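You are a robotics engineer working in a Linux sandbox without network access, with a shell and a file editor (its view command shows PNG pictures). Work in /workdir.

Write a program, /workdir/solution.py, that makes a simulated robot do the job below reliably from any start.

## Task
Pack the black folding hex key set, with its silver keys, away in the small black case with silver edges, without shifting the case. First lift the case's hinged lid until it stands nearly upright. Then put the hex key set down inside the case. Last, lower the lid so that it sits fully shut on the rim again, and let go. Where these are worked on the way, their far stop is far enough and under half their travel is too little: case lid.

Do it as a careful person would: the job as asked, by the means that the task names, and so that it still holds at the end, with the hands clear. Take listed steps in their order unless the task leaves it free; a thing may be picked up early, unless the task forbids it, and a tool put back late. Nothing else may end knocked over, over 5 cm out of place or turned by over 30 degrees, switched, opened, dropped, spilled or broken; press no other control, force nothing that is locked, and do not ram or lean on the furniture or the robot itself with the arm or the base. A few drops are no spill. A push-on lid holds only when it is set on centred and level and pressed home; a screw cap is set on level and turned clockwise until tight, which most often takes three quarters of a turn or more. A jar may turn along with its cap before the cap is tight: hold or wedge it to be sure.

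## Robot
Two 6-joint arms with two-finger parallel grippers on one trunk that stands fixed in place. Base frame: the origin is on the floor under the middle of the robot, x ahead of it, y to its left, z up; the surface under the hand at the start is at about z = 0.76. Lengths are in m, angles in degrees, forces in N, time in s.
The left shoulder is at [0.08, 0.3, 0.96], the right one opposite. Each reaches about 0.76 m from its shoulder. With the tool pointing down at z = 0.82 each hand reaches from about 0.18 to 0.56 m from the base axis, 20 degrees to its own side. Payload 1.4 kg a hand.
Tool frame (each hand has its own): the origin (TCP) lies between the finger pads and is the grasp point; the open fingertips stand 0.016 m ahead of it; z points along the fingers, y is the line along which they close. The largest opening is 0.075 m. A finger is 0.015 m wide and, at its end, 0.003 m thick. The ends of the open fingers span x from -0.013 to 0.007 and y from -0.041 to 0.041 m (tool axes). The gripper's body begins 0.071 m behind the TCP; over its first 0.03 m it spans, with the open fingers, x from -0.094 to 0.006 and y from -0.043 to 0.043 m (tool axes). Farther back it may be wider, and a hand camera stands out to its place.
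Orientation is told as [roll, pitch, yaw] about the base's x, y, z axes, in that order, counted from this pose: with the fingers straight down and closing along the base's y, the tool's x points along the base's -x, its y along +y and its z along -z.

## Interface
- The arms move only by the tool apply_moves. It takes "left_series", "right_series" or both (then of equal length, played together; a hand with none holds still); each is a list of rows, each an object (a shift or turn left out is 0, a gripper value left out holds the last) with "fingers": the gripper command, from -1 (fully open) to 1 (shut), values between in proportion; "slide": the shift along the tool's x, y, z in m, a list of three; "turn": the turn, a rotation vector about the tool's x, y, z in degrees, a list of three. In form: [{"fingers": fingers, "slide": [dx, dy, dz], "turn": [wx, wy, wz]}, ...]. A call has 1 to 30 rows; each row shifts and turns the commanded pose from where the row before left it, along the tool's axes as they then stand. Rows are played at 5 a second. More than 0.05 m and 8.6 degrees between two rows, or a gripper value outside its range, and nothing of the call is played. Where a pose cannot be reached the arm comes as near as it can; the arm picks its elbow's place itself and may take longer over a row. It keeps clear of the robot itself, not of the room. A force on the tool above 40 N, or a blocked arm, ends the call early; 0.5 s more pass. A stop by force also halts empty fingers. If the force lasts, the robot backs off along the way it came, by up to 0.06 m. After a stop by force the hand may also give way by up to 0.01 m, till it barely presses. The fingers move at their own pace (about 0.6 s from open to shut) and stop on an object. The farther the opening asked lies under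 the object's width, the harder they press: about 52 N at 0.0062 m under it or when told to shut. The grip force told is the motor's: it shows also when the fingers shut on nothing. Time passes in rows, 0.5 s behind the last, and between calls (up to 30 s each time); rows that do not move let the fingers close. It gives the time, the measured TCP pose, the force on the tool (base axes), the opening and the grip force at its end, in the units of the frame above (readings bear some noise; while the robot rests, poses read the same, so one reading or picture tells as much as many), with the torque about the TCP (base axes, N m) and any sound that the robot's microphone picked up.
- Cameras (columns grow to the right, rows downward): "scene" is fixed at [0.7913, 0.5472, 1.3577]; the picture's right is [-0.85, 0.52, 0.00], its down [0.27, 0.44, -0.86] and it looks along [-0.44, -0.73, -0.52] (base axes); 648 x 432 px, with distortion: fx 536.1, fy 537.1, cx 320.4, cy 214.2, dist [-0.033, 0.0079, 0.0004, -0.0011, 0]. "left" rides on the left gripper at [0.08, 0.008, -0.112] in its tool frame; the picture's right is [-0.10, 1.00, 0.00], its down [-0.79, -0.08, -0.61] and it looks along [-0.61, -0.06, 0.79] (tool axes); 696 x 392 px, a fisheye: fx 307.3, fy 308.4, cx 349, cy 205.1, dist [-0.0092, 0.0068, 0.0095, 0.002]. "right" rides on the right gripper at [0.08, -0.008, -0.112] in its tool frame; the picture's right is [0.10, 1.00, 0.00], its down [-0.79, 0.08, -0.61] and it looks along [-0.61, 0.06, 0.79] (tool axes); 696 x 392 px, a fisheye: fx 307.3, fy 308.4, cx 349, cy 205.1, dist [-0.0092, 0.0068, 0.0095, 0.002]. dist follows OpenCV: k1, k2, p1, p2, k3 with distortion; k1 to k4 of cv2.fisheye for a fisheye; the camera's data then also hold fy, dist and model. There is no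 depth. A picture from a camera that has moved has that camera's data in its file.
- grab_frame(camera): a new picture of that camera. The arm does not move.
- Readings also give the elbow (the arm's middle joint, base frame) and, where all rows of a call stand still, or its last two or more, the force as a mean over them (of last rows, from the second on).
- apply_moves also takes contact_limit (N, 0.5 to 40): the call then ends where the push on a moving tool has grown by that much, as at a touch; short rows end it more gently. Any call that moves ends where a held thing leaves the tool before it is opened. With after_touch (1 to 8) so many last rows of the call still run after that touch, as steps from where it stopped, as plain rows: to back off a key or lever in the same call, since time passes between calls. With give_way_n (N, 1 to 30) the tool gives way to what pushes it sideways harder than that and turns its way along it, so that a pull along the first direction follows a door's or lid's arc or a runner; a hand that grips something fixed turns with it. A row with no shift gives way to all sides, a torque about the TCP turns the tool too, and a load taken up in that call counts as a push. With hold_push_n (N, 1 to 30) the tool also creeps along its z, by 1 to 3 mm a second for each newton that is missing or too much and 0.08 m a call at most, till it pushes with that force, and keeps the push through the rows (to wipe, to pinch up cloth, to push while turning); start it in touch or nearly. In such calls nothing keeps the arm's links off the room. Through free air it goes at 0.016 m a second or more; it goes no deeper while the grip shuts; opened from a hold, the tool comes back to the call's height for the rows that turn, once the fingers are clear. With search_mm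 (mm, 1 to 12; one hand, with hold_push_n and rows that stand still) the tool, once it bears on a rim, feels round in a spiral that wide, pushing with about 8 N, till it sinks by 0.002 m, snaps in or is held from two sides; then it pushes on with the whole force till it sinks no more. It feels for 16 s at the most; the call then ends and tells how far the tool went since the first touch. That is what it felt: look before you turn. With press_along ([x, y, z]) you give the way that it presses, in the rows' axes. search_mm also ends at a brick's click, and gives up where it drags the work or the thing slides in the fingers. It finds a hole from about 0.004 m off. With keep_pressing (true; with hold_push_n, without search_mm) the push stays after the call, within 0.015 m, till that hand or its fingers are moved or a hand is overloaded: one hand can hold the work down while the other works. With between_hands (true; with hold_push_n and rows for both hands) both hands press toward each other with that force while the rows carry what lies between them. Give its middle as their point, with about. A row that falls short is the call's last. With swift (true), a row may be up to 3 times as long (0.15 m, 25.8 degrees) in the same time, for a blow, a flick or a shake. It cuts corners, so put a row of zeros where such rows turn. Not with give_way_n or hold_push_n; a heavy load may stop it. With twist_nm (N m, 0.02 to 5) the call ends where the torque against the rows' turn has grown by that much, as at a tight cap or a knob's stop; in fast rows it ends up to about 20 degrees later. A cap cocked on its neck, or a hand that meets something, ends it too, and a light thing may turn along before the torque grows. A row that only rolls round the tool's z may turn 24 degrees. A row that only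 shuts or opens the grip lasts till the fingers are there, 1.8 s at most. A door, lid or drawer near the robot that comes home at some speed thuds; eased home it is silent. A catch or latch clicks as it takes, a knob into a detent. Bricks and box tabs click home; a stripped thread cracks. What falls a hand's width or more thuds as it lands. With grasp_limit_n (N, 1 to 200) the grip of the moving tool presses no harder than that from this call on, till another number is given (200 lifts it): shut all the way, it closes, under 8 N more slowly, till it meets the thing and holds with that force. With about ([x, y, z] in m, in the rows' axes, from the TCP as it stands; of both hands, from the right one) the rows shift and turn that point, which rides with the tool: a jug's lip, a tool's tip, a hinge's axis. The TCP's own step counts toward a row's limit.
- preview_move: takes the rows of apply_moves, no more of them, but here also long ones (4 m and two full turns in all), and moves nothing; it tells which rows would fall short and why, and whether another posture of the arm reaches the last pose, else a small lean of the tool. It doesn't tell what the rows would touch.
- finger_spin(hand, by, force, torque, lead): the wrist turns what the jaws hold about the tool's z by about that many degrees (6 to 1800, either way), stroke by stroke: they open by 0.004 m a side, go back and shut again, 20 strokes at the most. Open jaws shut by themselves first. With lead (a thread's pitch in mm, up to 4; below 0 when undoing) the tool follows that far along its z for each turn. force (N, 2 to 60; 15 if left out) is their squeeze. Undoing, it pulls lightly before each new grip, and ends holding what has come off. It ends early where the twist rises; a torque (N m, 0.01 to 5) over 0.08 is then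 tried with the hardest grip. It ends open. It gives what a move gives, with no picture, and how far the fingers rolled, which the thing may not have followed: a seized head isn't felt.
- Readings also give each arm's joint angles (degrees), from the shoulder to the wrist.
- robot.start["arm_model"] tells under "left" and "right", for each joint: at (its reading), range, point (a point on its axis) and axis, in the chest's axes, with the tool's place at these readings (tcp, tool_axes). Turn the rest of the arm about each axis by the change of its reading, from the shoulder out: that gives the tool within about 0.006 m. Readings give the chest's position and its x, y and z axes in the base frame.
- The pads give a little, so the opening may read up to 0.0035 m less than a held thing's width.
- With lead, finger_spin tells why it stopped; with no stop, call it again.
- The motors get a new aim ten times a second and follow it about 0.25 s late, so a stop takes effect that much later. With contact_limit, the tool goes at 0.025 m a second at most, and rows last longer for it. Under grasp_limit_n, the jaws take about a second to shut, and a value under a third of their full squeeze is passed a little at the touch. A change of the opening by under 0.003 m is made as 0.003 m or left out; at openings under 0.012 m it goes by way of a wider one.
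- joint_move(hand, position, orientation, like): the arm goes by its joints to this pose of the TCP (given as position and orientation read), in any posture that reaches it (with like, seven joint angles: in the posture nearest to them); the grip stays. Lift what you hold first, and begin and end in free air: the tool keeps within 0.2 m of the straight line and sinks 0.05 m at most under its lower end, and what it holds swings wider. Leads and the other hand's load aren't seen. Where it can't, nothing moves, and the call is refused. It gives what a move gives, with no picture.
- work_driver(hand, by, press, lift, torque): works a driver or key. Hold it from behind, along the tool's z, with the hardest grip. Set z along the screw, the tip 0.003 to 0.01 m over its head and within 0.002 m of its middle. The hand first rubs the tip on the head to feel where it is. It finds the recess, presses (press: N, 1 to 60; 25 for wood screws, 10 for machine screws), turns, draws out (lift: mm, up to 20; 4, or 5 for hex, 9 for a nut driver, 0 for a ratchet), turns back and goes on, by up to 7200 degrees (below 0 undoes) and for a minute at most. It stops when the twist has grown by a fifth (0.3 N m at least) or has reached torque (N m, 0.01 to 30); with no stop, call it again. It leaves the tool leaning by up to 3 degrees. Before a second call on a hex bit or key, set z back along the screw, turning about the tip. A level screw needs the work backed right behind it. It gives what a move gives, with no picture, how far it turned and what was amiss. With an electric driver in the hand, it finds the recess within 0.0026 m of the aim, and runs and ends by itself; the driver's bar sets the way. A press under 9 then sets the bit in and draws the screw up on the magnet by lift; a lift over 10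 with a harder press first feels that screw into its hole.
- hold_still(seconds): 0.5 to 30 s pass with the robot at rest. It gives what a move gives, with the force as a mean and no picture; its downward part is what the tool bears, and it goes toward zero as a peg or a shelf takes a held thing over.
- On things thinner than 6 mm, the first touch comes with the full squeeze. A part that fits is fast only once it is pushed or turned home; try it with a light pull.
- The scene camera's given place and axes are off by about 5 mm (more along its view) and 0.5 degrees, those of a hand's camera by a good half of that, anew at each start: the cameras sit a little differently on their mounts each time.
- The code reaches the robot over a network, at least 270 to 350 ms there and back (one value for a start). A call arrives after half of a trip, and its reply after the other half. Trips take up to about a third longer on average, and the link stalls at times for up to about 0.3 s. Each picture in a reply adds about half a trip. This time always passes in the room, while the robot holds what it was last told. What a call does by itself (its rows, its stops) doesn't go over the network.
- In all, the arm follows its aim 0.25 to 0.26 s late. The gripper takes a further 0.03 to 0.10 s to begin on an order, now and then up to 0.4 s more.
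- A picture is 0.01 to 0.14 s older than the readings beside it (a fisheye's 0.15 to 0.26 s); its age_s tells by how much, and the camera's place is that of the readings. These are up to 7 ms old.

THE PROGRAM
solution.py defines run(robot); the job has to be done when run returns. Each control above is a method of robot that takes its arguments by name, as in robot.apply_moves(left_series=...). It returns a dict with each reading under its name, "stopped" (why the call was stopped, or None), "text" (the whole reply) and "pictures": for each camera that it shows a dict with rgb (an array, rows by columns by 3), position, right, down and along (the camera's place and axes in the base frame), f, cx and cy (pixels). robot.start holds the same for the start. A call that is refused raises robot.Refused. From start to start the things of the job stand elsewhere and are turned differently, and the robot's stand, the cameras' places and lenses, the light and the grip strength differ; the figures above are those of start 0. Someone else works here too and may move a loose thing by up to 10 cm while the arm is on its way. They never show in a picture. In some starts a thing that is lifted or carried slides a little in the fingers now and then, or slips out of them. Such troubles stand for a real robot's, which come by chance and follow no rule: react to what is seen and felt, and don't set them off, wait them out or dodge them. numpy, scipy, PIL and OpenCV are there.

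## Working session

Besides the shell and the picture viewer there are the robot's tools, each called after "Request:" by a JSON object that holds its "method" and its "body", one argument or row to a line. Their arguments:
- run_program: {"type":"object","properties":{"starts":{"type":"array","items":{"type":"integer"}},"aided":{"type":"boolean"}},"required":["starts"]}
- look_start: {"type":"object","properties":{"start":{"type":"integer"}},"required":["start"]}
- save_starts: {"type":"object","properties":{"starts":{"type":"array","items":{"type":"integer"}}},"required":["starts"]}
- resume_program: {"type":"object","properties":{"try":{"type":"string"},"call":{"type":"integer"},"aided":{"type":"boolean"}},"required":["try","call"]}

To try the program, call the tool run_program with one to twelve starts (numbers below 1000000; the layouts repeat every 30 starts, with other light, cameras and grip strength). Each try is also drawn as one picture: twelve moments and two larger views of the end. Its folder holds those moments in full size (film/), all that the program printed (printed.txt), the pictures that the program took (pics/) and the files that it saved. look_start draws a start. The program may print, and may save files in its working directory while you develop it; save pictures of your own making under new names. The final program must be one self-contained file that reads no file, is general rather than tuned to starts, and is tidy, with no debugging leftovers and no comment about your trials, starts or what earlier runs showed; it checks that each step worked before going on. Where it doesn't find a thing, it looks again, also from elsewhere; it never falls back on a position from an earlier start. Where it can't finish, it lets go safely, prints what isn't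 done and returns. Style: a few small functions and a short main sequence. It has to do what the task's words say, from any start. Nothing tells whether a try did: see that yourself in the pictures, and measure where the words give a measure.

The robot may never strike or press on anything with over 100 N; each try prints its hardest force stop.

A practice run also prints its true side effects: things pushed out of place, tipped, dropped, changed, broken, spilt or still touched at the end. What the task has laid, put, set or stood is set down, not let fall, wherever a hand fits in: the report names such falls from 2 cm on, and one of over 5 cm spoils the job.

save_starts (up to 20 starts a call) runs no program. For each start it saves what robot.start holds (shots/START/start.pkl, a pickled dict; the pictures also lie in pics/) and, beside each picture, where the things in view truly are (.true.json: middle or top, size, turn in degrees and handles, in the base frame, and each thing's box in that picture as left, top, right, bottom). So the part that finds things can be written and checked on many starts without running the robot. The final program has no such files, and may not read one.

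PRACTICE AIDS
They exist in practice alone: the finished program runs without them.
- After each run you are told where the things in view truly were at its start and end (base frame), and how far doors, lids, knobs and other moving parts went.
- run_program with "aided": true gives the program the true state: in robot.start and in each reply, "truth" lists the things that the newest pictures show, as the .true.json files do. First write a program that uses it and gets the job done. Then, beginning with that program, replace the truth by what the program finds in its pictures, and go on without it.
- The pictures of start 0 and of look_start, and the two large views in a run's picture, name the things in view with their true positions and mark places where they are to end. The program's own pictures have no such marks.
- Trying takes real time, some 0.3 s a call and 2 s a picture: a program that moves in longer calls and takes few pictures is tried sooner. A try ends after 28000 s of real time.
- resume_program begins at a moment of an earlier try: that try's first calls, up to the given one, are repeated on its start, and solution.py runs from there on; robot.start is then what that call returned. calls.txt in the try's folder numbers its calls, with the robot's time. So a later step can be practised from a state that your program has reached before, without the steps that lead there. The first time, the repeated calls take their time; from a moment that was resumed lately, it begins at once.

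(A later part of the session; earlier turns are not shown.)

View /workdir/viz/a.png

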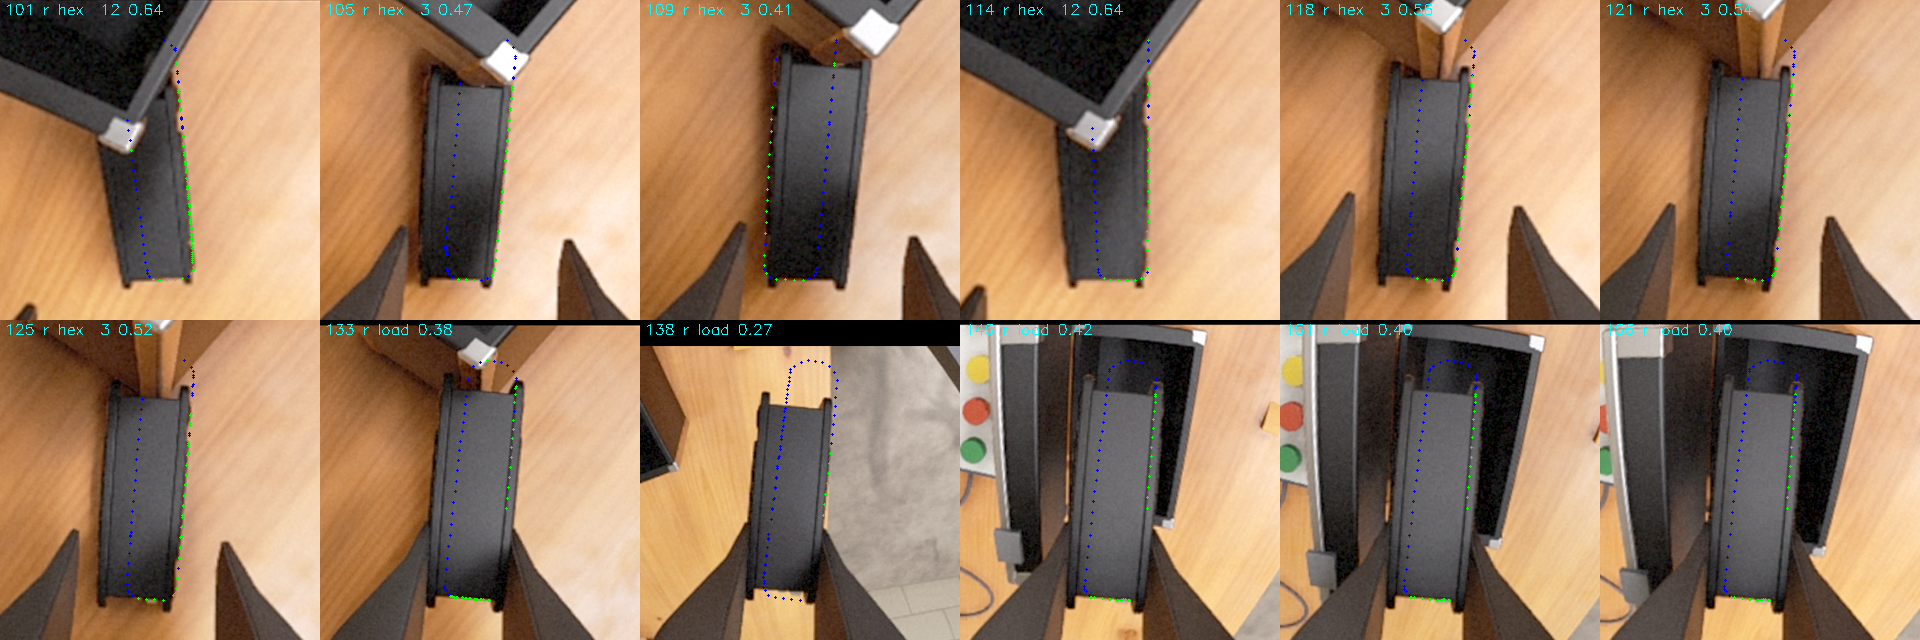

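```bash
cd /workdir; wc -l dev/p1.py dev/p2.py dev/p3.py dev/p4.py dev/d1.py; cat dev/p2.py
```

```text
  336 dev/p1.py
  220 dev/p2.py
  292 dev/p3.py
  312 dev/p4.py
  105 dev/d1.py
 1265 total
# ---------------------------------------------------------------- the arms
# Joints are base, shoulder, elbow (0 when stretched), wrist pitch, wrist yaw and roll.

UPPER, FORE, LINK, HAND, OFFSET = 0.264, 0.2522, 0.074, 0.1663, 0.044
LOWEST, HIGHEST = np.array([[-100, -60, 12, -84, -84, -113], [100, 110, 140, 84, 84, 113]])
PARKED = np.array([0, -50, 116, 40, 0, 0.0])
SAG = np.array([0, 0.7, -0.7, 1.6, 0, 0])
WIDE, EMPTY = 0.075, 0.012
SEEN = 0.47  # the least score of a fit that is believed


def to_joints(root, T):
    """The joint angles for tool poses. Beyond the arm's reach the elbow's angle is negative."""
    x, z = T[..., :3, 0], T[..., :3, 2]
    w = T[..., :3, 3] - OFFSET * x - HAND * z - root
    out = unit(w * [1, 1, 0])
    pitch = np.arctan2(-z[..., 2], (z * out).sum(-1))
    r, h = (w * out).sum(-1) - LINK * np.cos(pitch) - 0.02, w[..., 2] + LINK * np.sin(pitch)
    stretch = (r * r + h * h - UPPER ** 2 - FORE ** 2) / (2 * UPPER * FORE)
    elbow = np.arccos(np.clip(stretch, -1, 1)) - over(stretch - 1)
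    shoulder = np.arctan2(r, h) - np.arctan2(FORE * np.sin(elbow), UPPER + FORE * np.cos(elbow))
    down = -np.sin(pitch)[..., None] * out - np.cos(pitch)[..., None] * Z
    yaw = np.arcsin(np.clip((z * np.cross(Z, out)).sum(-1), -1, 1))
    roll = np.arctan2((x * np.cross(z, down)).sum(-1), (x * down).sum(-1))
    wrist = pitch - shoulder - elbow + np.radians(76.24)
    return np.degrees(np.stack([np.arctan2(w[..., 1], w[..., 0]), shoulder, elbow, wrist, yaw, roll], -1))


def to_pose(root, q):
    base, shoulder, elbow, pitch, yaw, roll = np.moveaxis(q, -1, 0)
    return (frame(rot(Z, base), root) @ frame(rot(Y, shoulder), 0.02 * X) @ frame(rot(Y, elbow), UPPER * Z)
            @ frame(rot(Y, pitch + 13.76), FORE * Z) @ frame(rot(X, -yaw), LINK * Z) @ frame(rot(Z, roll)) @ shift([OFFSET, 0, HAND]))


def strain(q):
    """A cost that is small for easy postures, and 10 or more beyond the joints' limits or with the wrist at the stand."""
    wrist = UPPER * np.exp(1j * np.radians(q[..., 1])) + FORE * np.exp(1j * np.radians(q[..., 1] + q[..., 2]))
    at_stand = 100 * over(np.minimum(0.18 - wrist.imag * np.cos(np.radians(q[..., 0])), -wrist.real))
    beyond = (over(LOWEST - q) + over(q - HIGHEST)).sum(-1) + at_stand
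    near = (over(1 - np.minimum(q - LOWEST, HIGHEST - q) / [9, 9, 25, 9, 9, 9]) ** 2).sum(-1)
    return near + 0.2 * (q[..., 4] / 90) ** 2 + 10 * (beyond > 0) + beyond


def stick(q):
    """By how many degrees friction holds each joint back; the shoulder's grows as the arm reaches out."""
    return np.array([0.19, 0.4 + 0.7 * abs(np.sin(np.radians(q[1]))), 0.42, 0.28, 0.3, 0.25])


def hand_points(gap):
    """Points on the fingers, the gripper's body, its motor and its camera, in the tool's frame."""
    fingers = [(x, s * (gap / 2 + np.interp(-z, [-0.016, 0.015, 0.052], [0.003, 0.007, 0.021])), z)
               for z in np.linspace(0.016, -0.062, 10) for x in np.linspace(0.007, z - 0.024, 2 + int((0.02 - z) / 0.025)) for s in (-1, 1)]
    body = grid(np.linspace(-0.094, 0.006, 5), np.linspace(-0.043, 0.043, 5), (-0.071, -0.1))
    body = body[(np.abs(body[:, 0] + 0.044) > 0.04) | (np.abs(body[:, 1]) > 0.04)]
    motor = np.concatenate(rot(Z, np.arange(0, 360, 45))[:, None] @ grid([0.033], [0], (-0.125, -0.155, -0.19))[..., None])[..., 0] - OFFSET * X
    return np.r_[fingers, body, motor, grid((0.063, 0.105), (-0.025, 0.025), (-0.1, -0.145)), grid((0.02, 0.04), [0], [-0.12])]


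FINGER_POINTS = 64  # so many of the hand's points lie on the fingers


def finger(s):
    tip = grid((0.0073, -0.0042), (-s * 0.0004, s * 0.0022), [0.0131])
    middle = grid((0.0078, -0.033), (s * 0.0008, s * 0.0069), [-0.015])
    return [Solid(BLACK, tip, middle), Solid(BLACK, middle, grid((0.0085, -0.075), (s * 0.0008, s * 0.0216), [-0.052]))]


FINGERS = {s: finger(s) for s in (-1, 1)}
FINGER_MASKS = {s: [Solid(HIDDEN, grid((0.01, -0.012), (-s * 0.003, s * 0.006), [0.018]), grid((0.01, -0.09), (-s * 0.003, s * 0.024), (-0.052, -0.07)))]
                for s in (-1, 1)}
BODY_MASK = [Solid(HIDDEN, grid((-0.1, 0.012), (-0.07, 0.07), (-0.2, -0.045)))]
KEYS_MASK = [Solid(HIDDEN, grid((-0.051, 0.051), (-0.019, 0.019), (-0.003, 0.03)))]
KEYS_POINTS = np.r_[grid(np.linspace(-0.046, 0.046, 9), (-0.0155, 0.0155), (0, 0.019)), [(-0.009, 0.01, 0.033), (-0.03, -0.01, 0.026)]]


class Hand:
    """One arm. It keeps what its camera has shown of its errors: the camera's mount and the wrist joints' offsets."""

    def __init__(self, robot, name):
        self.robot, self.name, self.side = robot, name, 1 if name == 'left' else -1
        self.root = np.array(robot.start['chest position']) + [0.06, 0.3 * self.side, 0]
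        self.signs, self.zeros = np.array([-self.side, 1, 1, 1, self.side, -self.side]), np.array([0, 0, 13.76, 0, 90, 0])
        self.note(robot.start)
        self.aim, self.bias = self.read, 0  # the commanded joint angles, and what they must lie off the wanted ones
        self.home = self.looked_from = self.read
        self.offsets, self.play_left = SAG, np.array([2.6, 1.5, 4])
        self.mount = inv(to_pose(self.root, self.read)) @ Picture(robot.start['pictures'][name]).pose
        self.given_mount, self.mount_score = self.mount, 0.4
        self.load, self.rest = None, None  # while the hex key set is held: its pose in the tool's frame, and the tool's to lay it down
        self.way_out = []  # the poses through which it draws back from its present work

    def note(self, reply):
        self.read = (np.delete(reply[self.name + '_joint angles'], 2) - self.zeros) * self.signs
        self.gap = reply[self.name + '_finger_gap']

    def foot(self, offsets):
        """The arm's root as it goes with these offsets: in the home posture the tool's place is read rightly."""
        return self.root + (to_pose(self.root, self.home) - to_pose(self.root, self.home + offsets))[..., :3, 3]

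    def pose(self, q=None, more=0):
        return to_pose(self.foot(self.offsets + more), (self.read if q is None else q) + self.offsets + more)

    def joints(self, T):
        return to_joints(self.foot(self.offsets), T) - self.offsets

    def points(self):
        own = hand_points(self.gap)
        return own if self.load is None else np.r_[own, place(self.load, KEYS_POINTS)]

    def check(self, reply):
        self.note(reply)
        if reply['stopped'] or 'short by' in reply['text']:
            self.aim, self.bias = self.read, 0
            raise Setback(reply['stopped'] or 'the arm fell short')
        if self.load is not None and self.gap < EMPTY:
            raise Setback('the hex key set has slipped out')

    def play(self, rows, **options):
        for i in range(0, len(rows), 30):
            self.check(self.robot.apply_moves(**{self.name + '_series': rows[i:i + 30]}, **options))

    def grip(self, gap, force=200):
        if abs(gap - self.gap) > 0.002:
            self.play([{'fingers': 1 - 2 * gap / WIDE}], grasp_limit_n=force)

    def jump(self, q):
        """Goes by the robot's own joint move, which also makes the commanded pose known exactly; else by rows."""
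        T = to_pose(self.root, q)
        angles = Rotation.from_matrix(T[:3, :3] @ rot(Y, 180)).as_euler('xyz', degrees=True)
        like = np.insert(q * self.signs + self.zeros, 2, 0)
        try:
            self.check(self.robot.joint_move(hand=self.name, position=T[:3, 3].tolist(), orientation=angles.tolist(), like=like.tolist()))
            self.aim, self.bias = q, 0
        except self.robot.Refused:
            self.follow([q], 0.02)

    def follow(self, path, pace):
        """Moves through these joint angles, commanding each joint ahead by what its friction holds it back."""
        aims, last, way, rows = [self.aim], self.read, 0, []
        for q in path:
            way = np.clip(way + (q - last) / 0.2, -1, 1)
            count = int(max(norm((self.pose(q) - self.pose(last))[:3, 3]) / pace, norm(q - last) / (200 * pace))) + 1
            aims += list(np.linspace(last, q, count + 1)[1:] + way * stick(q) + self.bias)
            last = q
        poses = to_pose(self.root, np.array(aims))
        for step in inv(poses[:-1]) @ poses[1:]:
            turn = turn_of(step[:3, :3])
            count = int(max(norm(step[:3, 3]) / 0.049, norm(turn) / 8.5)) + 1
            rows += [{'slide': (step[:3, 3] @ rot(turn, k / count) / count).tolist(), 'turn': (turn / count).tolist()} for k in range(count)]
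        self.play(rows)
        self.aim, self.bias = aims[-1], np.clip(self.bias + 0.6 * (last - self.read), -2, 2)

    def move(self, T, pace=0.006, tries=1):
        """Moves straight to a pose; with more tries, corrects what is left."""
        for _ in range(tries):
            now = self.pose()
            share = np.linspace(0, 1, int(norm((T - now)[:3, 3]) / 0.02) + 2)[1:]
            poses = frame(rot(turn_of(T[:3, :3] @ now[:3, :3].T), share) @ now[:3, :3], now[:3, 3] + np.outer(share, (T - now)[:3, 3]))
            self.follow(np.clip(self.joints(poses), LOWEST - 2, HIGHEST + 2), pace)
            if norm((T - self.pose())[:3, 3]) < 0.0017:
                return

    def picture(self):
        """A picture at rest, with the camera's pose corrected. Open fingers in it show how the camera sits on its mount."""
        self.check(self.robot.hold_still(seconds=1))
        pic = Picture(self.robot.grab_frame(camera=self.name)['pictures'][self.name])

        def fingers(x):
            T = pic.pose @ inv(self.given_mount) @ shift(x)
            return [(FINGERS[s], T @ shift(s * WIDE / 2 * Y)) for s in (-1, 1)] + [(BODY_MASK, T)]

        if self.gap > WIDE - 0.002:
            score, x, _ = fit(pic, fingers, np.zeros(3), [0.003] * 3, np.zeros(3), (14, 10, 7, 5, 3, 2))
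            if score > self.mount_score:
                self.mount_score, self.mount = score, shift(-x) @ self.given_mount
        pic.pose = self.pose() @ self.mount
        return pic

    def mask(self, with_load=True):
        T = self.pose()
        own = [(FINGER_MASKS[s], T @ shift(s * self.gap / 2 * Y)) for s in (-1, 1)] + [(BODY_MASK, T)]
        return own + ([(KEYS_MASK, T @ self.load)] if with_load and self.load is not None else [])

    def look(self, thing, doubt, angles, others=()):
        """Measures a thing that lies about where it is thought to; gives the fit's score, None if it is out of view."""
        pic, wrist, change = self.picture(), np.eye(6)[3:], min(norm(self.read - self.looked_from) / 80, 1)
        doubt, play = doubt + 0.002 * change, np.hypot(self.play_left, 0.3 + 0.5 * change)
        model = thing.model(lambda v: self.pose() @ inv(self.pose(more=v @ wrist)), self.mask() + list(others))
        results = []
        for yaw, angle in [(thing.yaw, angle) for angle in angles] + [(thing.yaw + 180, thing.angle)] * thing.only_spotted:
            prior = np.r_[thing.place[:2], TABLE, yaw, 0, 0, 0, angle]
            sigma = np.r_[doubt, doubt, 0.003, 100 * doubt + 0.5, play, 80 * doubt * thing.angle_doubt * (len(angles) > 1 or angle > 0)]
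            edges, tries = Outline(pic, model(prior), 80), RANDOM.normal(prior, 1.8 * sigma, (5000, 8))
            if edges.size >= 30:
                starts = peaks(edges.contrast(model(tries), 3, 8), tries, sigma + 1e-6, 4)
                results.append(best_fit(pic, model, prior, sigma * [1.5, 1.5, 1, 1, 1, 1, 1, 1], starts))
        if not results:
            return None
        score, x, left = max(results, key=lambda result: result[0] - 0.001 * min(abs(result[1][7] - thing.angle), 50))
        if score > SEEN:
            thing.place, thing.yaw, thing.angle, thing.only_spotted = x[:3], x[3], x[7], False
            self.offsets, self.play_left, self.looked_from = self.offsets + x[4:7] @ wrist, left[4:7], self.read
        return score

    def look_at_load(self):
        """Measures how the hex key set sits between the fingers."""
        pic, T, mask = self.picture(), self.pose(), self.mask(with_load=False)

        def load(x):
            return shift(x[..., :3]) @ about(rot(x[..., 3:]), 0.007 * Z) @ self.load

        def model(x):
            return [(KEYS, T @ load(x))] + mask

        starts = grid((-0.006, 0, 0.006), [0], [0], [0], (-24, -12, 0, 12, 24), [0])
        score, x, _ = best_fit(pic, model, np.zeros(6), [0.006, 0.0007, 0.004, 1.5, 12, 1], starts)
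        if score > 0.35:
            self.load = load(x)
```

```bash
cd /workdir; cat dev/p3.py
```

```text
# ---------------------------------------------------------------- plans

OPEN, SHUT = 86.0, -3.0
PINCH_GAP, PICK_GAP, RELEASE_GAP = 0.034, 0.05, 0.039
RAISED = shift(0.04 * Z)
GRASPS = np.array([[-0.035, -55, -1, -20], [0.035, 55, 1, 20]])
PLACINGS = np.array([[-90, -50, -180, -0.03, -0.02], [270, 50, 180, 0.03, 0.02]])
NO_PLAN = 10
PINCH_FORCE = 4.5  # light enough for the tab to turn between the fingers


def clearance(case, points, angle):
    """How far points are from the case and its lid; negative inside them."""
    gaps = []
    for T, low, high in ((case.pose, 0, RIM), (case.pose @ hinged(angle), RIM, LID_TOP)):
        d = np.abs(place(inv(T), points) - (low + high) / 2 * Z) - [*HALF, (high - low) / 2]
        gaps.append(norm(over(d), axis=-1) + np.minimum(d.max(-1), 0))
    return np.minimum(*gaps)


def lift_needed(case, points, margin, outside):
    """How far points, in the open case's frame, must be raised to be reached straight from above with this margin."""
    u, v = np.abs(points[..., 0]) - HALF[0], points[..., 1]
    wall = np.maximum(u, np.abs(v) - HALF[1])
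    level = np.where(wall < -0.004 - margin, FLOOR, np.where(wall < 0.002 + margin, RIM + margin, outside))
    lid = (u < 0.002 + margin) & (v > HINGE[1] - 0.08 * np.cos(np.radians(case.angle)) - margin) & (v < 0.06 + margin)
    return (np.where(lid, 0.172 + margin, level) - points[..., 2]).max(-1)


def over_case(case, points, margin):
    return (np.abs(place(inv(case.pose), points)[..., :2]) < HALF + margin).all(-1)


def stand_gap(points):
    return np.maximum(points[..., 0] - 0.215, points[..., 2] - 0.905)


def room(case, points):
    """How far points are from all that a travelling hand must keep clear of."""
    return np.minimum.reduce([clearance(case, points, case.angle), points[..., 2] - CLUTTER, stand_gap(points)])


def lowness(points):
    """A cost for hand points that come down among the other things on the top, or near the robot's stand."""
    lowest = points[..., 2].min(-1)
    return 20 * over(CLUTTER + 0.01 - lowest) + 2000 * over(TABLE + 0.02 - lowest) + 2000 * over(-stand_gap(points).min(-1))


def pointing(hand, target, heading, pitch, roll):
    """Tool axes for a heading that is counted from the line from the arm's base to the target."""
    way = target - hand.root
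    return rot(Z, np.degrees(np.arctan2(way[1], way[0])) + heading) @ rot(Y, 90 + pitch) @ rot(Z, roll)


def plan_path(hand, goal, case):
    """Joint angles that lead to the goal through free air: the arm is raised on the way as little as will do."""
    lifts = grid((0, 4, 8, 12, 17, 23, 30, 40), (0, 0.7, 1.2, -0.5))
    raised = lifts[:, :1] * (np.outer(lifts[:, 1], [0, 0, 1, 0, 0, 0]) - [0, 1, 0, 0, 0, 0])
    corners = [hand.read + 0 * raised, hand.read + raised, goal + raised, goal + 0 * raised]
    paths = np.concatenate([np.linspace(a, b, n, axis=1) for a, b, n in zip(corners, corners[1:], (12, 30, 12))], 1)
    at = place(hand.pose(paths), hand.points())
    free = room(case, at)
    wanted = np.minimum(*(free[:, [i]] + 0.5 * norm(at - at[:, [i]], axis=-1) for i in (0, -1))).clip(max=0.035)
    best = (1000 * over(wanted - free - 0.002).max((1, 2)) + 5 * strain(paths[:, 11:-11]).max(1) + lifts[:, 0] / 4).argmin()
    return [corner[best] for corner in corners[1:]] if best else [goal]


class Top:
    """The bench top as a picture shows it: where its wood is bare, but for the hex key set, and where it ends."""
    CELLS = grid(np.arange(200) * 0.004, np.arange(200) * 0.004 - 0.4, [TABLE])

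    def __init__(self, pic, keys):
        red, warm = pic.planes
        plain = cv2.erode(red, np.ones((2, 2))) > 0.72 * cv2.medianBlur(red.astype(np.uint8), 21)
        bare = pic.shows(pic.wood * plain * (warm > 0.5 * np.quantile(warm, 0.97)), self.CELLS)
        own = pic.covered(self.CELLS, [(KEYS_MASK, keys.pose @ shift(0.005 * k)) for k in (X, -X, Y, -Y)])
        self.spaces = 0.004 * distance_transform_edt((bare | own).reshape(200, 200))
        inner = self.CELLS[self.spaces.ravel() > min(0.035, self.spaces.max() / 2)]
        self.edges = ConvexHull(np.r_[inner, [keys.place]][:, :2]).equations

    def space(self, points):
        """How far points are from anything but bare wood."""
        return map_coordinates(self.spaces, np.moveaxis((points - self.CELLS[0])[..., :2] / 0.004, -1, 0), order=1)

    def outside(self, points):
        """How far points are beyond the inner part of the top."""
        return over((points[..., :2] @ self.edges[:, :2].T + self.edges[:, 2]).max(-1))


def plan_view(hand, thing, case, top, near):
    """Joint angles, close to those near, from which the hand's camera has the whole thing in view.

    An open lid is seen partly from its side, which tells its angle. What the hand holds is kept out of the way and over the top.
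    """
    middle, points = thing.place + (thing.height + 0.0003 * thing.angle * (thing is case)) * Z, hand.points()
    best = 0.16 + thing.size * 0.75 + 0.0005 * thing.angle * (thing is case)

    def pose(x):
        R = pointing(hand, middle, *x[..., :3].T)
        sight = unit(np.sign(x[..., 4:]) * (hand.load is not None) * 0.55 * Y + [-0.29, 0, 0.96])
        return frame(R, middle - (R @ (hand.mount[:3, 3] + x[..., 3:4] * sight)[..., None])[..., 0])

    def cost(x):
        q, at = hand.joints(pose(x)), place(pose(x), points)
        sight = np.abs(unit(place(pose(x), hand.mount[:3, 3])[:, 0] - middle) @ (case.pose @ hinged(case.angle))[:3, :3])
        poor = 15 * (x[:, 3] - best) + (over(55 - x[:, 1]) / 20) ** 2 + 15 * over(sight[:, 2] - 0.8) * (thing is case)
        if hand.load is not None:
            poor += 80 * top.outside(pose(x)[:, :3, 3])
        elif thing is case and len(case.angles) > 1:
            poor += 12 * over(0.5 - sight[:, 0])
        return strain(q) + 300 * over(0.04 - room(case, at).min(-1)) + poor + (norm(q - near, axis=1) / 70) ** 2

    return hand.joints(pose(cheapest(cost, [-60, 25, -100, best, -1], [60, 88, 100, best + 0.15, 1], 2000)[1]))


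class LidWork:
    """A way to turn the lid: a point of the fingertips stays on a point of the lid, while the hand turns by a share of the lid's angle.

    The fingers pinch the tab by its sides, from the front or, to draw it, from behind the hinge; or, shut, they hook the tab
    from below, lift the lid's underside or push its top. The numbers are the hand's heading, pitch and roll, that share,
    which corner of the fingertips touches, and where along the lid or how far the fingers reach past the tab.
    """
    RANGES = {'pinch': ([-8, -30, 0, -0.5, -1, 0], [8, 88, 0, 1, 1, 0]),
              'draw': ([-8, -88, 0, -0.5, -1, 0], [8, -30, 0, 1, 1, 0.009]),
              'hook': ([-85, -5, -113, -0.3, -1, 0], [85, 60, 113, 0.7, 1, 0]),
              'lift': ([-85, -15, -113, -0.3, -1, -0.045], [85, 85, 113, 0.7, 1, 0.045]),
              'push': ([-85, 0, -113, -0.3, -1, -0.058], [85, 90, 113, 0.7, 1, 0.058])}
    SPOTS = {'pinch': [-0.04, -0.04, 0.1105], 'draw': [-0.04, -0.04, 0.1105], 'hook': [-0.04, -0.04, 0.097],
             'lift': [0, -0.025, 0.088], 'push': [0, -0.024, 0.113]}
    OUTWARD = {'pinch': [0, -0.5, 0.7], 'hook': [0, -1, -0.2], 'lift': [0, -1, -0.3], 'push': [0, 0, 1.5]}

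    def __init__(self, kind, hand, case, start, goal):
        self.kind, self.hand, self.case, self.start, self.goal = kind, hand, case, start, goal
        self.gap = PINCH_GAP if kind in ('pinch', 'draw') else 0
        self.cost, self.numbers = cheapest(self.costs, *self.RANGES[kind], 1000)
        self.numbers[4] = np.copysign(1, self.numbers[4])

    def adjust(self):
        """Fits the plan to the newest measure of the case."""
        self.start = self.case.angle
        self.cost, self.numbers = cheapest(self.costs, *around(self.numbers, *self.RANGES[self.kind]), 300)

    def contact(self, x):
        """The tool's axes at the start and the point of the fingertips."""
        if self.gap:
            R = rot(Z, self.case.yaw + x[..., 0]) @ rot(X, x[..., 1]) @ rot(Y, 180) @ rot(Z, np.where(x[..., 4] < 0, -90, 90))
            return R, [0.0045, 0, 0.013] - x[..., 5:] * Z
        return pointing(self.hand, self.case.place, *x[..., :3].T), np.where(x[..., 4:5] < 0, [-0.0055, 0, 0.0135], [0.0045, 0, 0.0135])

    def pose(self, angle, away=0.0, x=None):
        """The tool's pose at an angle of the lid, drawn back from the contact by a distance.

        A pinched tab is led a little outside its arc: pushing it toward the hinge would tip the light case.
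        """
        x = self.numbers if x is None else x
        (R, tip), lid = self.contact(x), self.case.pose @ hinged(angle)
        R = rot(-lid[:3, 0], x[..., 3] * (angle - self.start)) @ R
        slack = 0.0012 * min(abs(angle - self.start) / 6, 1) * (self.gap > 0 and angle > 15)
        spot = place(lid, self.SPOTS[self.kind] + x[..., 5:] * X * (self.gap == 0) - slack * Y).reshape(x.shape[:-1] + (3,))
        back = unit(R @ [-1, 0, -0.3] if self.kind == 'draw' else lid[:3, :3] @ self.OUTWARD[self.kind] - R[..., 2])
        return frame(R, spot - (R @ tip[..., None])[..., 0] + away * back)

    def progress(self):
        """The lid's angle that goes with where the hand is."""
        angles = np.arange(-6, 95.0)
        return angles[np.argmin([norm((self.pose(a) - self.hand.pose())[:3, 3]) for a in angles])]

    def costs(self, x):
        points, first, last = hand_points(self.gap), over(self.start), over(self.goal)
        wanted = np.minimum(0.12 * norm(points - self.contact(x)[1][..., None, :], axis=-1) - 0.004, 0.008)
        costs = []
        for angle, away in [(first, 0.04), (first, 0.02), (last, 0.035)] + [(a, 0) for a in np.linspace(first, last, 5)]:
            T = self.pose(angle, away, x)
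            at, axes = place(T, points), (self.case.pose @ hinged(angle))[:3, :3].T @ T[:, :3, :3]
            clash = over(wanted - clearance(self.case, at, angle)).max(-1)
            costs.append(strain(self.hand.joints(T)) + lowness(at) + 2000 * clash + self.awkward(axes, x))
        return np.max(costs, 0) + 0.5 * np.mean(costs, 0) + 0.3 * x[:, 3] ** 2 + 0.3 * (x[:, 5] / 0.05) ** 2

    def awkward(self, axes, x):
        """How badly the tool's axes, given in the lid's frame, suit the contact."""
        if self.gap:
            corner = unit(axes[:, :, 0] + axes[:, :, 2]) @ unit(Y - Z)
            own = 20 * over(axes[:, 1, 2] - 0.1) + 100 * (0.009 - x[:, 5]) + (self.start > 20) if self.kind == 'draw' else 3 * (self.goal > 60)
            return 1 + own + 1.2 * (1 - corner) ** 2 + 100 * over(0.1 - corner) + 0.5 * (x[:, 0] / 8) ** 2
        if self.kind == 'hook':
            return 2 + 10 * over(-axes[:, 2, 2] - 0.1) ** 2 + 10 * over(-axes[:, 2, 0] - 0.1) ** 2 + 3 * over(0.6 - axes[:, 1, 2])
        return (4 if self.kind == 'lift' else 2) * over(0.6 - axes[:, 2, 2] * (1 if self.kind == 'lift' else -1)) ** 2


def plan_lid(hands, case, goal, tried):
    """The first stroke of the easiest way to turn the lid to the goal in one or two; ways tried again and again give place."""
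    def strokes(start, end):
        suits = {'pinch': end > 20, 'draw': start < end, 'hook': start < end < 60, 'lift': 15 < start < end, 'push': end < start}
        return [LidWork(kind, hand, case, start, end) for kind in suits if suits[kind] for hand in hands]

    half = 0.55 * goal + 0.45 * case.angle
    rest = min(work.cost for work in strokes(half, goal)) + 0.5
    works = [work for work in strokes(case.angle, goal) + strokes(case.angle, half) if work.cost < NO_PLAN]
    return min(works, default=None, key=lambda work: work.cost + rest * (work.goal != goal) + over(tried.count((work.kind, work.hand)) - 1))


def grasp(x):
    """The tool over the hex key set, its fingertips just clear of the top.

    The numbers are the place along the set, the tilt toward an end, which way round the hand is and its lean to one side.
    """
    R = rot(Y, 180 + x[..., 1]) @ rot(Z, np.where(x[..., 2] < 0, 180, 0))
    tilt, lean = np.radians(np.abs(x[..., 1:2])), np.radians(np.abs(x[..., 3:4]))
    height = 0.0012 + 0.009 * np.cos(tilt) + 0.008 * np.sin(tilt) + 0.027 * np.sin(lean)
    return frame(R, x[..., :1] * X + height * Z - R @ [-0.001, 0, 0.007])


def pick_pose(lying, x):
    return lying @ about(rot(X, x[..., 3]), KEYS_MIDDLE) @ grasp(x)


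def held(roll, x):
    """The pose of the hex key set in the tool's frame, once the fingers have shut on it."""
    return inv(grasp(x)) @ rolled(roll)


def grasp_cost(x):
    """A cost for grasps that lean, and so hold badly, or that bring the fingers or the gripper's body too near the top."""
    heights = place(pick_pose(np.eye(4), x), hand_points(PICK_GAP))[..., 2]
    body = heights[..., FINGER_POINTS:].min(-1)
    return 2000 * (over(-heights.min(-1)) + over(0.012 - body)) + 60 * over(0.035 - body) + (x[..., 3] / 8) ** 2 + 0.3 * (x[..., 0] / 0.035) ** 2


def pick_cost(hand, case, lying, x):
    T = pick_pose(lying, x)
    blocked = over(lift_needed(case, place(inv(case.pose) @ T, hand_points(PICK_GAP)), 0.008, -1))
    q = np.stack([hand.joints(T), hand.joints(RAISED @ T)])
    stretched = 5 * (over(26 - q[..., 2]) / 14) ** 2  # a stretched arm cannot be led finely
    return (strain(q) + np.minimum(stretched, 5)).max(0) + 10 * (blocked > 0) + 100 * blocked + grasp_cost(x)


def placing(case, load, x):
    """The tool when the set is as deep in the case as it gets, the tool over the rim before that, and what it costs.

    The numbers are the set's heading, slope and roll, and where its middle is in the case. It must come to lie flat:
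    so it is not left leaning on a wall, and neither the rim nor a finger that lies under it sends it tumbling.
    """
    lying = frame(rot(Z, x[:, 0]) @ rot(Y, x[:, 1]) @ rot(X, x[:, 2]), x[:, 3:5] @ [X, Y]) @ shift(-KEYS_MIDDLE)
    T = lying @ inv(load)
    keys, own = place(lying, KEYS_POINTS), place(T, hand_points(RELEASE_GAP))
    alone = np.array([lift_needed(case, keys, margin, 0.2) for margin in (0.004, 0.008)])
    tight, easy = np.maximum(alone, [lift_needed(case, own, margin, 0.04) for margin in (0.003, 0.007)])
    lowest, askew = keys[np.arange(len(x)), keys[..., 2].argmin(1)], np.abs(np.sin(np.radians(x[:, 0])))
    fall, free_fall = tight - FLOOR - 0.01, tight + lowest[:, 2] - FLOOR
    space = HALF[0] - 0.004 + lowest[:, 0] * np.sign(lying[:, 0, 0] * x[:, 1])
    leaning = 200 * over(0.09 - space) + 8 * over(askew - 0.15) + 60 * over(askew - 0.33)
    tumbling = 5 * over(np.abs(T[:, 2, 1]) * np.hypot(x[:, 1], 20) + 110 * free_fall - 21)
    grazing = [200, 40] @ np.minimum(alone + lowest[:, 2] - FLOOR, 0.09) + 25 * np.minimum(easy - tight, 0.04)
    cost = 60 * fall + 40 * free_fall + 200 * over(fall - 0.04) + leaning + tumbling + grazing
    down, above = (case.pose @ shift(lift[:, None] * Z) @ T for lift in (tight, np.maximum(tight, RIM + 0.012 - lowest[:, 2])))
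    return down, above, cost + 0.4 * (x[:, 2] / 90) ** 2 + lowness(place(down, hand_points(RELEASE_GAP)[FINGER_POINTS:]))


def placing_cost(hand, case, load, x):
    down, above, cost = placing(case, load, x)
    return cost + np.maximum(strain(hand.joints(down)), strain(hand.joints(RAISED @ above)))


def best_hand(hands, cost, *bounds):
    """The least cost(hand, numbers), its numbers and its hand."""
    return min(((*cheapest(lambda x: cost(hand, x), *bounds), hand) for hand in hands), key=lambda plan: plan[0])


def plan_pick(hands, keys, case):
    """The cost, the numbers and the hand of the grasp from which the set can best be put into the case."""
    def cost(hand, x):
        return pick_cost(hand, case, keys.pose, x) + placing_cost(hand, case, held(keys.angle, x), x[:, 4:])

    return best_hand(hands, cost, *np.c_[GRASPS, PLACINGS], 40000)


def plan_regrasp(hands, keys, case, top):
    """How to lay the set on a bare place from which it is best put into the case: the whole cost, the hand, the grasp and the place."""
    def lying(x):
        return frame(rot(Z, x[..., 6]), keys.place + x[..., 4:6] @ [X, Y])

    def packing(hand, x):
        return grasp_cost(x) + placing_cost(hand, case, held(keys.angle, x), x[:, 4:])

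    def moving(hand, x):
        free = top.space(place(lying(x), KEYS_POINTS)).min(-1)
        there = pick_cost(hand, case, lying(x), x[:, :4] * [1, 1, 1, 0]) + pick_cost(second, case, lying(x), wanted)
        return pick_cost(hand, case, keys.pose, x) + there + 1000 * over(0.04 - free) + 30 * over(0.07 - free) + 5 * norm(x[:, 4:6], axis=1)

    last_cost, wanted, second = best_hand(hands, packing, *np.c_[GRASPS * [1, 0.8, 1, 0], PLACINGS], 40000)
    first_cost, x, first = best_hand(hands, moving, *np.c_[GRASPS, np.outer([-1, 1], [0.25, 0.4, 180])], 30000)
    return first_cost + last_cost, first, x, lying(x)
```

```bash
cd /workdir; cat dev/p4.py
```

```text
# ---------------------------------------------------------------- the job

LID_ANGLES = [0, 12, 25, 40, 55, 70, 84]
ROLLS = [0, 90, -90, 180]
AWKWARD, HOPELESS = 16, 65  # costs of putting the set in: a better grasp is sought above the first, and needed above the second


class Bench:
    """The two hands and the two things, with the ways to get about and to look for them."""

    def __init__(self, robot):
        self.robot, self.hands = robot, [Hand(robot, name) for name in ('left', 'right')]
        self.case = Thing('case', lambda T, a: [(BODY, T), (LID, T @ hinged(a))], 0.135, 0.055, 5)
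        self.keys = Thing('hex key set', lambda T, a: [(KEYS, T @ rolled(a))], 0.05, 0.01, 0)
        self.top = None
        self.tried, self.alarms = [], 0  # in the present step: the strokes begun, and the close looks that failed
        self.released = False  # whether the hex key set has left the fingers over the case

    @property
    def carrier(self):
        return next((hand for hand in self.hands if hand.load is not None), None)

    def steer(self, hand, goal):
        if norm(hand.aim - goal) > 0.1:
            for corner in [goal] if self.case.place is None else plan_path(hand, goal, self.case):
                hand.jump(corner)

    def park(self, but=None):
        for hand in self.hands:
            if hand is not but:
                self.steer(hand, PARKED)

    def travel(self, hand, goal):
        """Takes a hand to joint angles, once the other one is out of the way."""
        self.park(but=hand)
        self.steer(hand, goal)

    def hiding(self, thing, margin=0.004):
        """What stands in the way of a look at a thing."""
        if thing is self.case:
            return []
        parts = ((0, RIM, 0), (RIM - margin, LID_TOP, self.case.angle))
        return [([slab(HIDDEN, (low, high + margin), margin)], self.case.pose @ hinged(angle)) for low, high, angle in parts]

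    def scene(self):
        self.park(but=self.carrier)
        return Picture(self.robot.grab_frame(camera='scene')['pictures']['scene'])

    def views(self):
        """Pictures to search, with their doubt and mask: of the whole scene, then of the hands' cameras from several places."""
        yield self.scene(), 0.5, self.carrier.mask() if self.carrier else []
        for shoulder, elbow, pitch in ((-5, 95, 45), (20, 65, 50)):
            for heading in (45, 20):
                for hand in self.hands:
                    self.travel(hand, np.array([-hand.side * heading, shoulder, elbow, pitch, 0, 0]))
                    yield hand.picture(), 3, hand.mask()

    def spot(self, thing, pic, doubt, mask):
        """Searches one picture for a thing."""
        score, x = max((thing.search(pic, angle, doubt, mask + self.hiding(thing, 0.012)) for angle in thing.angles), key=lambda result: result[0])
        if score < (0.55 if thing is self.case else 0.68):
            return False
        thing.place, thing.yaw, thing.angle, thing.only_spotted = x[:3], x[3], x[7], True
        return True

    def find(self, thing):
        if not any(self.spot(thing, *view) for view in self.views()):
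            raise NotFound(f'the {thing.name} was not found')

    def measure(self, hand, thing, near):
        """Takes a hand's camera to a thing and gives the score of that look."""
        if hand.load is None and near is not None:
            hand.grip(WIDE)
        self.travel(hand, plan_view(hand, thing, self.case, self.top, hand.read if near is None else hand.joints(near)))
        return hand.look(thing, 0.012, thing.angles if hand.load is None else [thing.angle], self.hiding(thing)) or 0

    def survey(self, hand, thing, near=None):
        """Measures a thing; if it has gone from its place, finds it anew and has the step start again."""
        yaw = thing.yaw
        if self.measure(hand, thing, near) < SEEN:
            if not self.spot(thing, hand.picture(), 2, hand.mask()):
                self.find(thing)
            raise Setback(f'the {thing.name} was not where it had been')
        if abs(thing.yaw - yaw) > 90:
            raise Setback(f'the {thing.name} stands the other way round')

    def confirm(self, hand, thing):
        """Measures a thing once more from close by. Less is asked of such a look each time that it has sent the hand back."""
        score = hand.look(thing, 0.003, [thing.angle], self.hiding(thing))
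        if score is not None and score < SEEN - 0.12 * self.alarms:
            self.alarms += 1
            raise Setback(f'the {thing.name} was not clearly seen from close by')

    def recover(self):
        """Notes a lost load, frees the fingers and draws the hands back from their work."""
        for hand in self.hands:
            if hand.load is not None:
                hand.note(self.robot.hold_still(seconds=1))
            if hand.load is not None and hand.gap < EMPTY:
                self.released = over_case(self.case, place(hand.pose() @ hand.load, KEYS_MIDDLE), 0.01)[0]
                hand.load, self.keys.angles = None, ROLLS
            if hand.load is None and EMPTY < hand.gap < PINCH_GAP - 0.003:
                hand.grip(PINCH_GAP)
            while hand.way_out:
                hand.move(hand.way_out.pop(), 0.01)


def find_things(bench):
    """Finds both things, and notes where other things lie that must not be taken for the hex key set later."""
    case, keys = bench.case, bench.keys
    bench.find(case)
    bench.find(keys)
    pic, both = bench.scene(), bench.hiding(keys, 0.012) + [(KEYS_MASK, keys.pose @ shift(0.012 * k)) for k in (X, -X, Y, -Y)]
    bench.top = Top(pic, keys)
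    keys.may_be = lambda at: on_top(at) & ~over_case(case, at, 0.01) & (pic.covered(at, both) | ~pic.shows(pic.wood == 0, at))
    return True


def swing(work):
    """Carries the lid along its arc in steps, each one aimed a little beyond where the hand has got to."""
    case, hand = work.case, work.hand
    for _ in range(int(abs(work.goal - case.angle) / 6) + 5):
        angle = case.angle + np.clip(work.goal - case.angle, -6, 6)
        hand.way_out = [work.pose(angle, 0.035)]
        hand.move(work.pose(angle), 0.003)
        case.angle = over(work.progress())
        if abs(work.goal - case.angle) < 1.5:
            return


def turn_lid(bench, goal, tolerance):
    """Turns the lid toward the goal in one stroke; tells whether it is then seen to be there."""
    case = bench.case
    work = plan_lid(bench.hands, case, goal, bench.tried)
    if work is None:
        bench.find(case)
        raise Setback('the lid is out of reach')
    hand, tolerance = work.hand, tolerance * (1 + 0.15 * len(bench.tried))
    bench.tried.append((work.kind, hand))
    bench.survey(hand, case, work.pose(case.angle))
    if abs(case.angle - work.start) > 10:
        return abs(case.angle - over(goal)) < tolerance
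    work = LidWork(work.kind, hand, case, case.angle, work.goal)
    if work.cost > NO_PLAN:
        raise Setback('the lid is out of reach')
    hand.grip(work.gap)
    bench.travel(hand, hand.joints(work.pose(case.angle, 0.04)))
    hand.way_out = [hand.pose()]
    for away in (0.025, 0.013):
        hand.move(work.pose(case.angle, away))
        bench.confirm(hand, case)
        work.adjust()
    hand.move(work.pose(case.angle, 0.007), 0.004, tries=2)
    hand.move(work.pose(case.angle, -0.003 if work.kind == 'draw' else -0.001), 0.003)
    case.angles = LID_ANGLES
    if work.gap:
        hand.grip(0, force=PINCH_FORCE)
        if not 0.016 < hand.gap < 0.024:
            raise Setback('the fingers missed the tab')
    swing(work)
    bench.recover()
    bench.survey(hand, case)
    return abs(case.angle - over(goal)) < tolerance


def take_keys(bench, hand, x):
    """Takes the hex key set up with this grasp."""
    case, keys = bench.case, bench.keys

    def above(height):
        return shift(height * Z) @ pick_pose(keys.pose, x)

    if strain(hand.joints(above(0.025))) > NO_PLAN or pick_cost(hand, case, keys.pose, x[None])[0] - grasp_cost(x) > 1.5 * NO_PLAN:
        raise Setback('the hex key set is out of reach')
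    hand.grip(PICK_GAP)
    bench.travel(hand, hand.joints(above(0.05)))
    hand.way_out = [hand.pose()]
    for height in (0.04, 0.025, 0):
        bench.confirm(hand, keys)
        hand.move(above(height), 0.004, tries=2)
    hand.grip(0)
    if not 0.015 < hand.gap < 0.036:
        raise Setback('the fingers missed the hex key set')
    hand.load, hand.rest, keys.place = held(keys.angle, x), hand.pose(), None
    bench.recover()


def lay_back(bench):
    """Sets what a hand holds down on the top, at its resting place."""
    if hand := bench.carrier:
        bench.travel(hand, hand.joints(RAISED @ hand.rest))
        hand.way_out = [RAISED @ hand.rest]
        hand.move(hand.rest, 0.004, tries=2)
        hand.grip(PICK_GAP)
        hand.load = None
        bench.recover()


def lay_handy(bench, cost_now):
    """Moves the hex key set to a bare place from which it goes much better into the case; tells whether there was one."""
    case, keys = bench.case, bench.keys
    cost, hand, x, lying = plan_regrasp(bench.hands, keys, case, Top(bench.scene(), keys))
    if cost > 0.6 * cost_now:
        return False
    bench.survey(hand, keys, pick_pose(keys.pose, x))
    lying[2, 3] = keys.place[2]
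    take_keys(bench, hand, x)
    hand.rest = lying @ grasp(x)
    lay_back(bench)
    return True


def pick_keys(bench):
    """Takes the hex key set up with the hand and the grasp that suit the case best; or first lays it more handily."""
    case, keys = bench.case, bench.keys
    if keys.place is None:
        bench.find(keys)
    cost, x, hand = plan_pick(bench.hands, keys, case)
    if cost < AWKWARD or not lay_handy(bench, cost):
        bench.survey(hand, keys, pick_pose(keys.pose, x))
        take_keys(bench, hand, plan_pick([hand], keys, case)[1])


def lower_keys(bench, hand):
    """Lowers the held set as deep into the case as the hand gets, and lets go."""
    case = bench.case

    def plan(bounds):
        hand.look_at_load()
        cost, x = cheapest(lambda x: placing_cost(hand, case, hand.load, x), *bounds, 10000)
        down, above, _ = placing(case, hand.load, x[None])
        if cost > HOPELESS or strain(hand.joints(np.r_[down, above])).max() > NO_PLAN:
            bench.recover()
            lay_back(bench)
            raise Setback('the set cannot be put in as it is held')
        return x, down[0], above[0]

    x, down, above = plan(PLACINGS)
    bench.survey(hand, case, above)
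    x, down, above = plan(PLACINGS)
    bench.travel(hand, hand.joints(RAISED @ above))
    for height in 0.035, 0.015, 0:
        hand.way_out = [RAISED @ above]
        hand.move(shift(height * Z) @ above, tries=2)
        bench.confirm(hand, case)
        x, down, above = plan(around(x, *PLACINGS))
    hand.way_out = [RAISED @ above, above]
    for share in 0, 0.5, 1:
        hand.move(above + share * (down - above), 0.004, tries=2)
    hand.grip(RELEASE_GAP)
    hand.load, bench.keys.angles, bench.released = None, ROLLS, True
    bench.recover()


def lies_outside(bench):
    """Whether the hex key set is seen on the top: in the whole scene, and then clearly from close by."""
    keys = bench.keys
    if not bench.spot(keys, *next(bench.views())):
        return False
    _, x, hand = plan_pick(bench.hands, keys, bench.case)
    return bench.measure(hand, keys, pick_pose(keys.pose, x)) > 0.58


def put_keys(bench):
    """Does the next thing toward having the hex key set in the case; tells whether it is in."""
    if bench.released:
        bench.released = not lies_outside(bench)
        return bench.released
    if bench.case.angle < OPEN - 12:
        lay_back(bench)
        turn_lid(bench, OPEN, 6)
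    elif bench.carrier:
        lower_keys(bench, bench.carrier)
    else:
        pick_keys(bench)
    return False


def clear_hands(bench):
    lay_back(bench)
    bench.park()
    return True


def attempt(bench, task, tries, step, *arguments):
    """Repeats a step until it has been seen to work; tells whether it has."""
    bench.tried, bench.alarms = [], 0
    while tries:
        tries -= 1
        try:
            bench.recover()
            if step(bench, *arguments):
                return True
        except Setback as setback:
            print(f'{task}: {setback}')
            if isinstance(setback, NotFound):
                tries //= 3
    return False


STEPS = [('finding the things', 6, find_things), ('opening the lid', 10, turn_lid, OPEN, 6),
         ('putting the hex key set in', 30, put_keys), ('shutting the lid', 10, turn_lid, SHUT, 2.5)]


def run(robot):
    bench, steps = Bench(robot), list(STEPS)
    while steps and attempt(bench, *steps[0]):
        steps.pop(0)
    if not attempt(bench, 'clearing the hands', 5, clear_hands):
        steps.append(('clearing the hands',))
    if steps:
        print('not done:', ', '.join(step[0] for step in steps))
```

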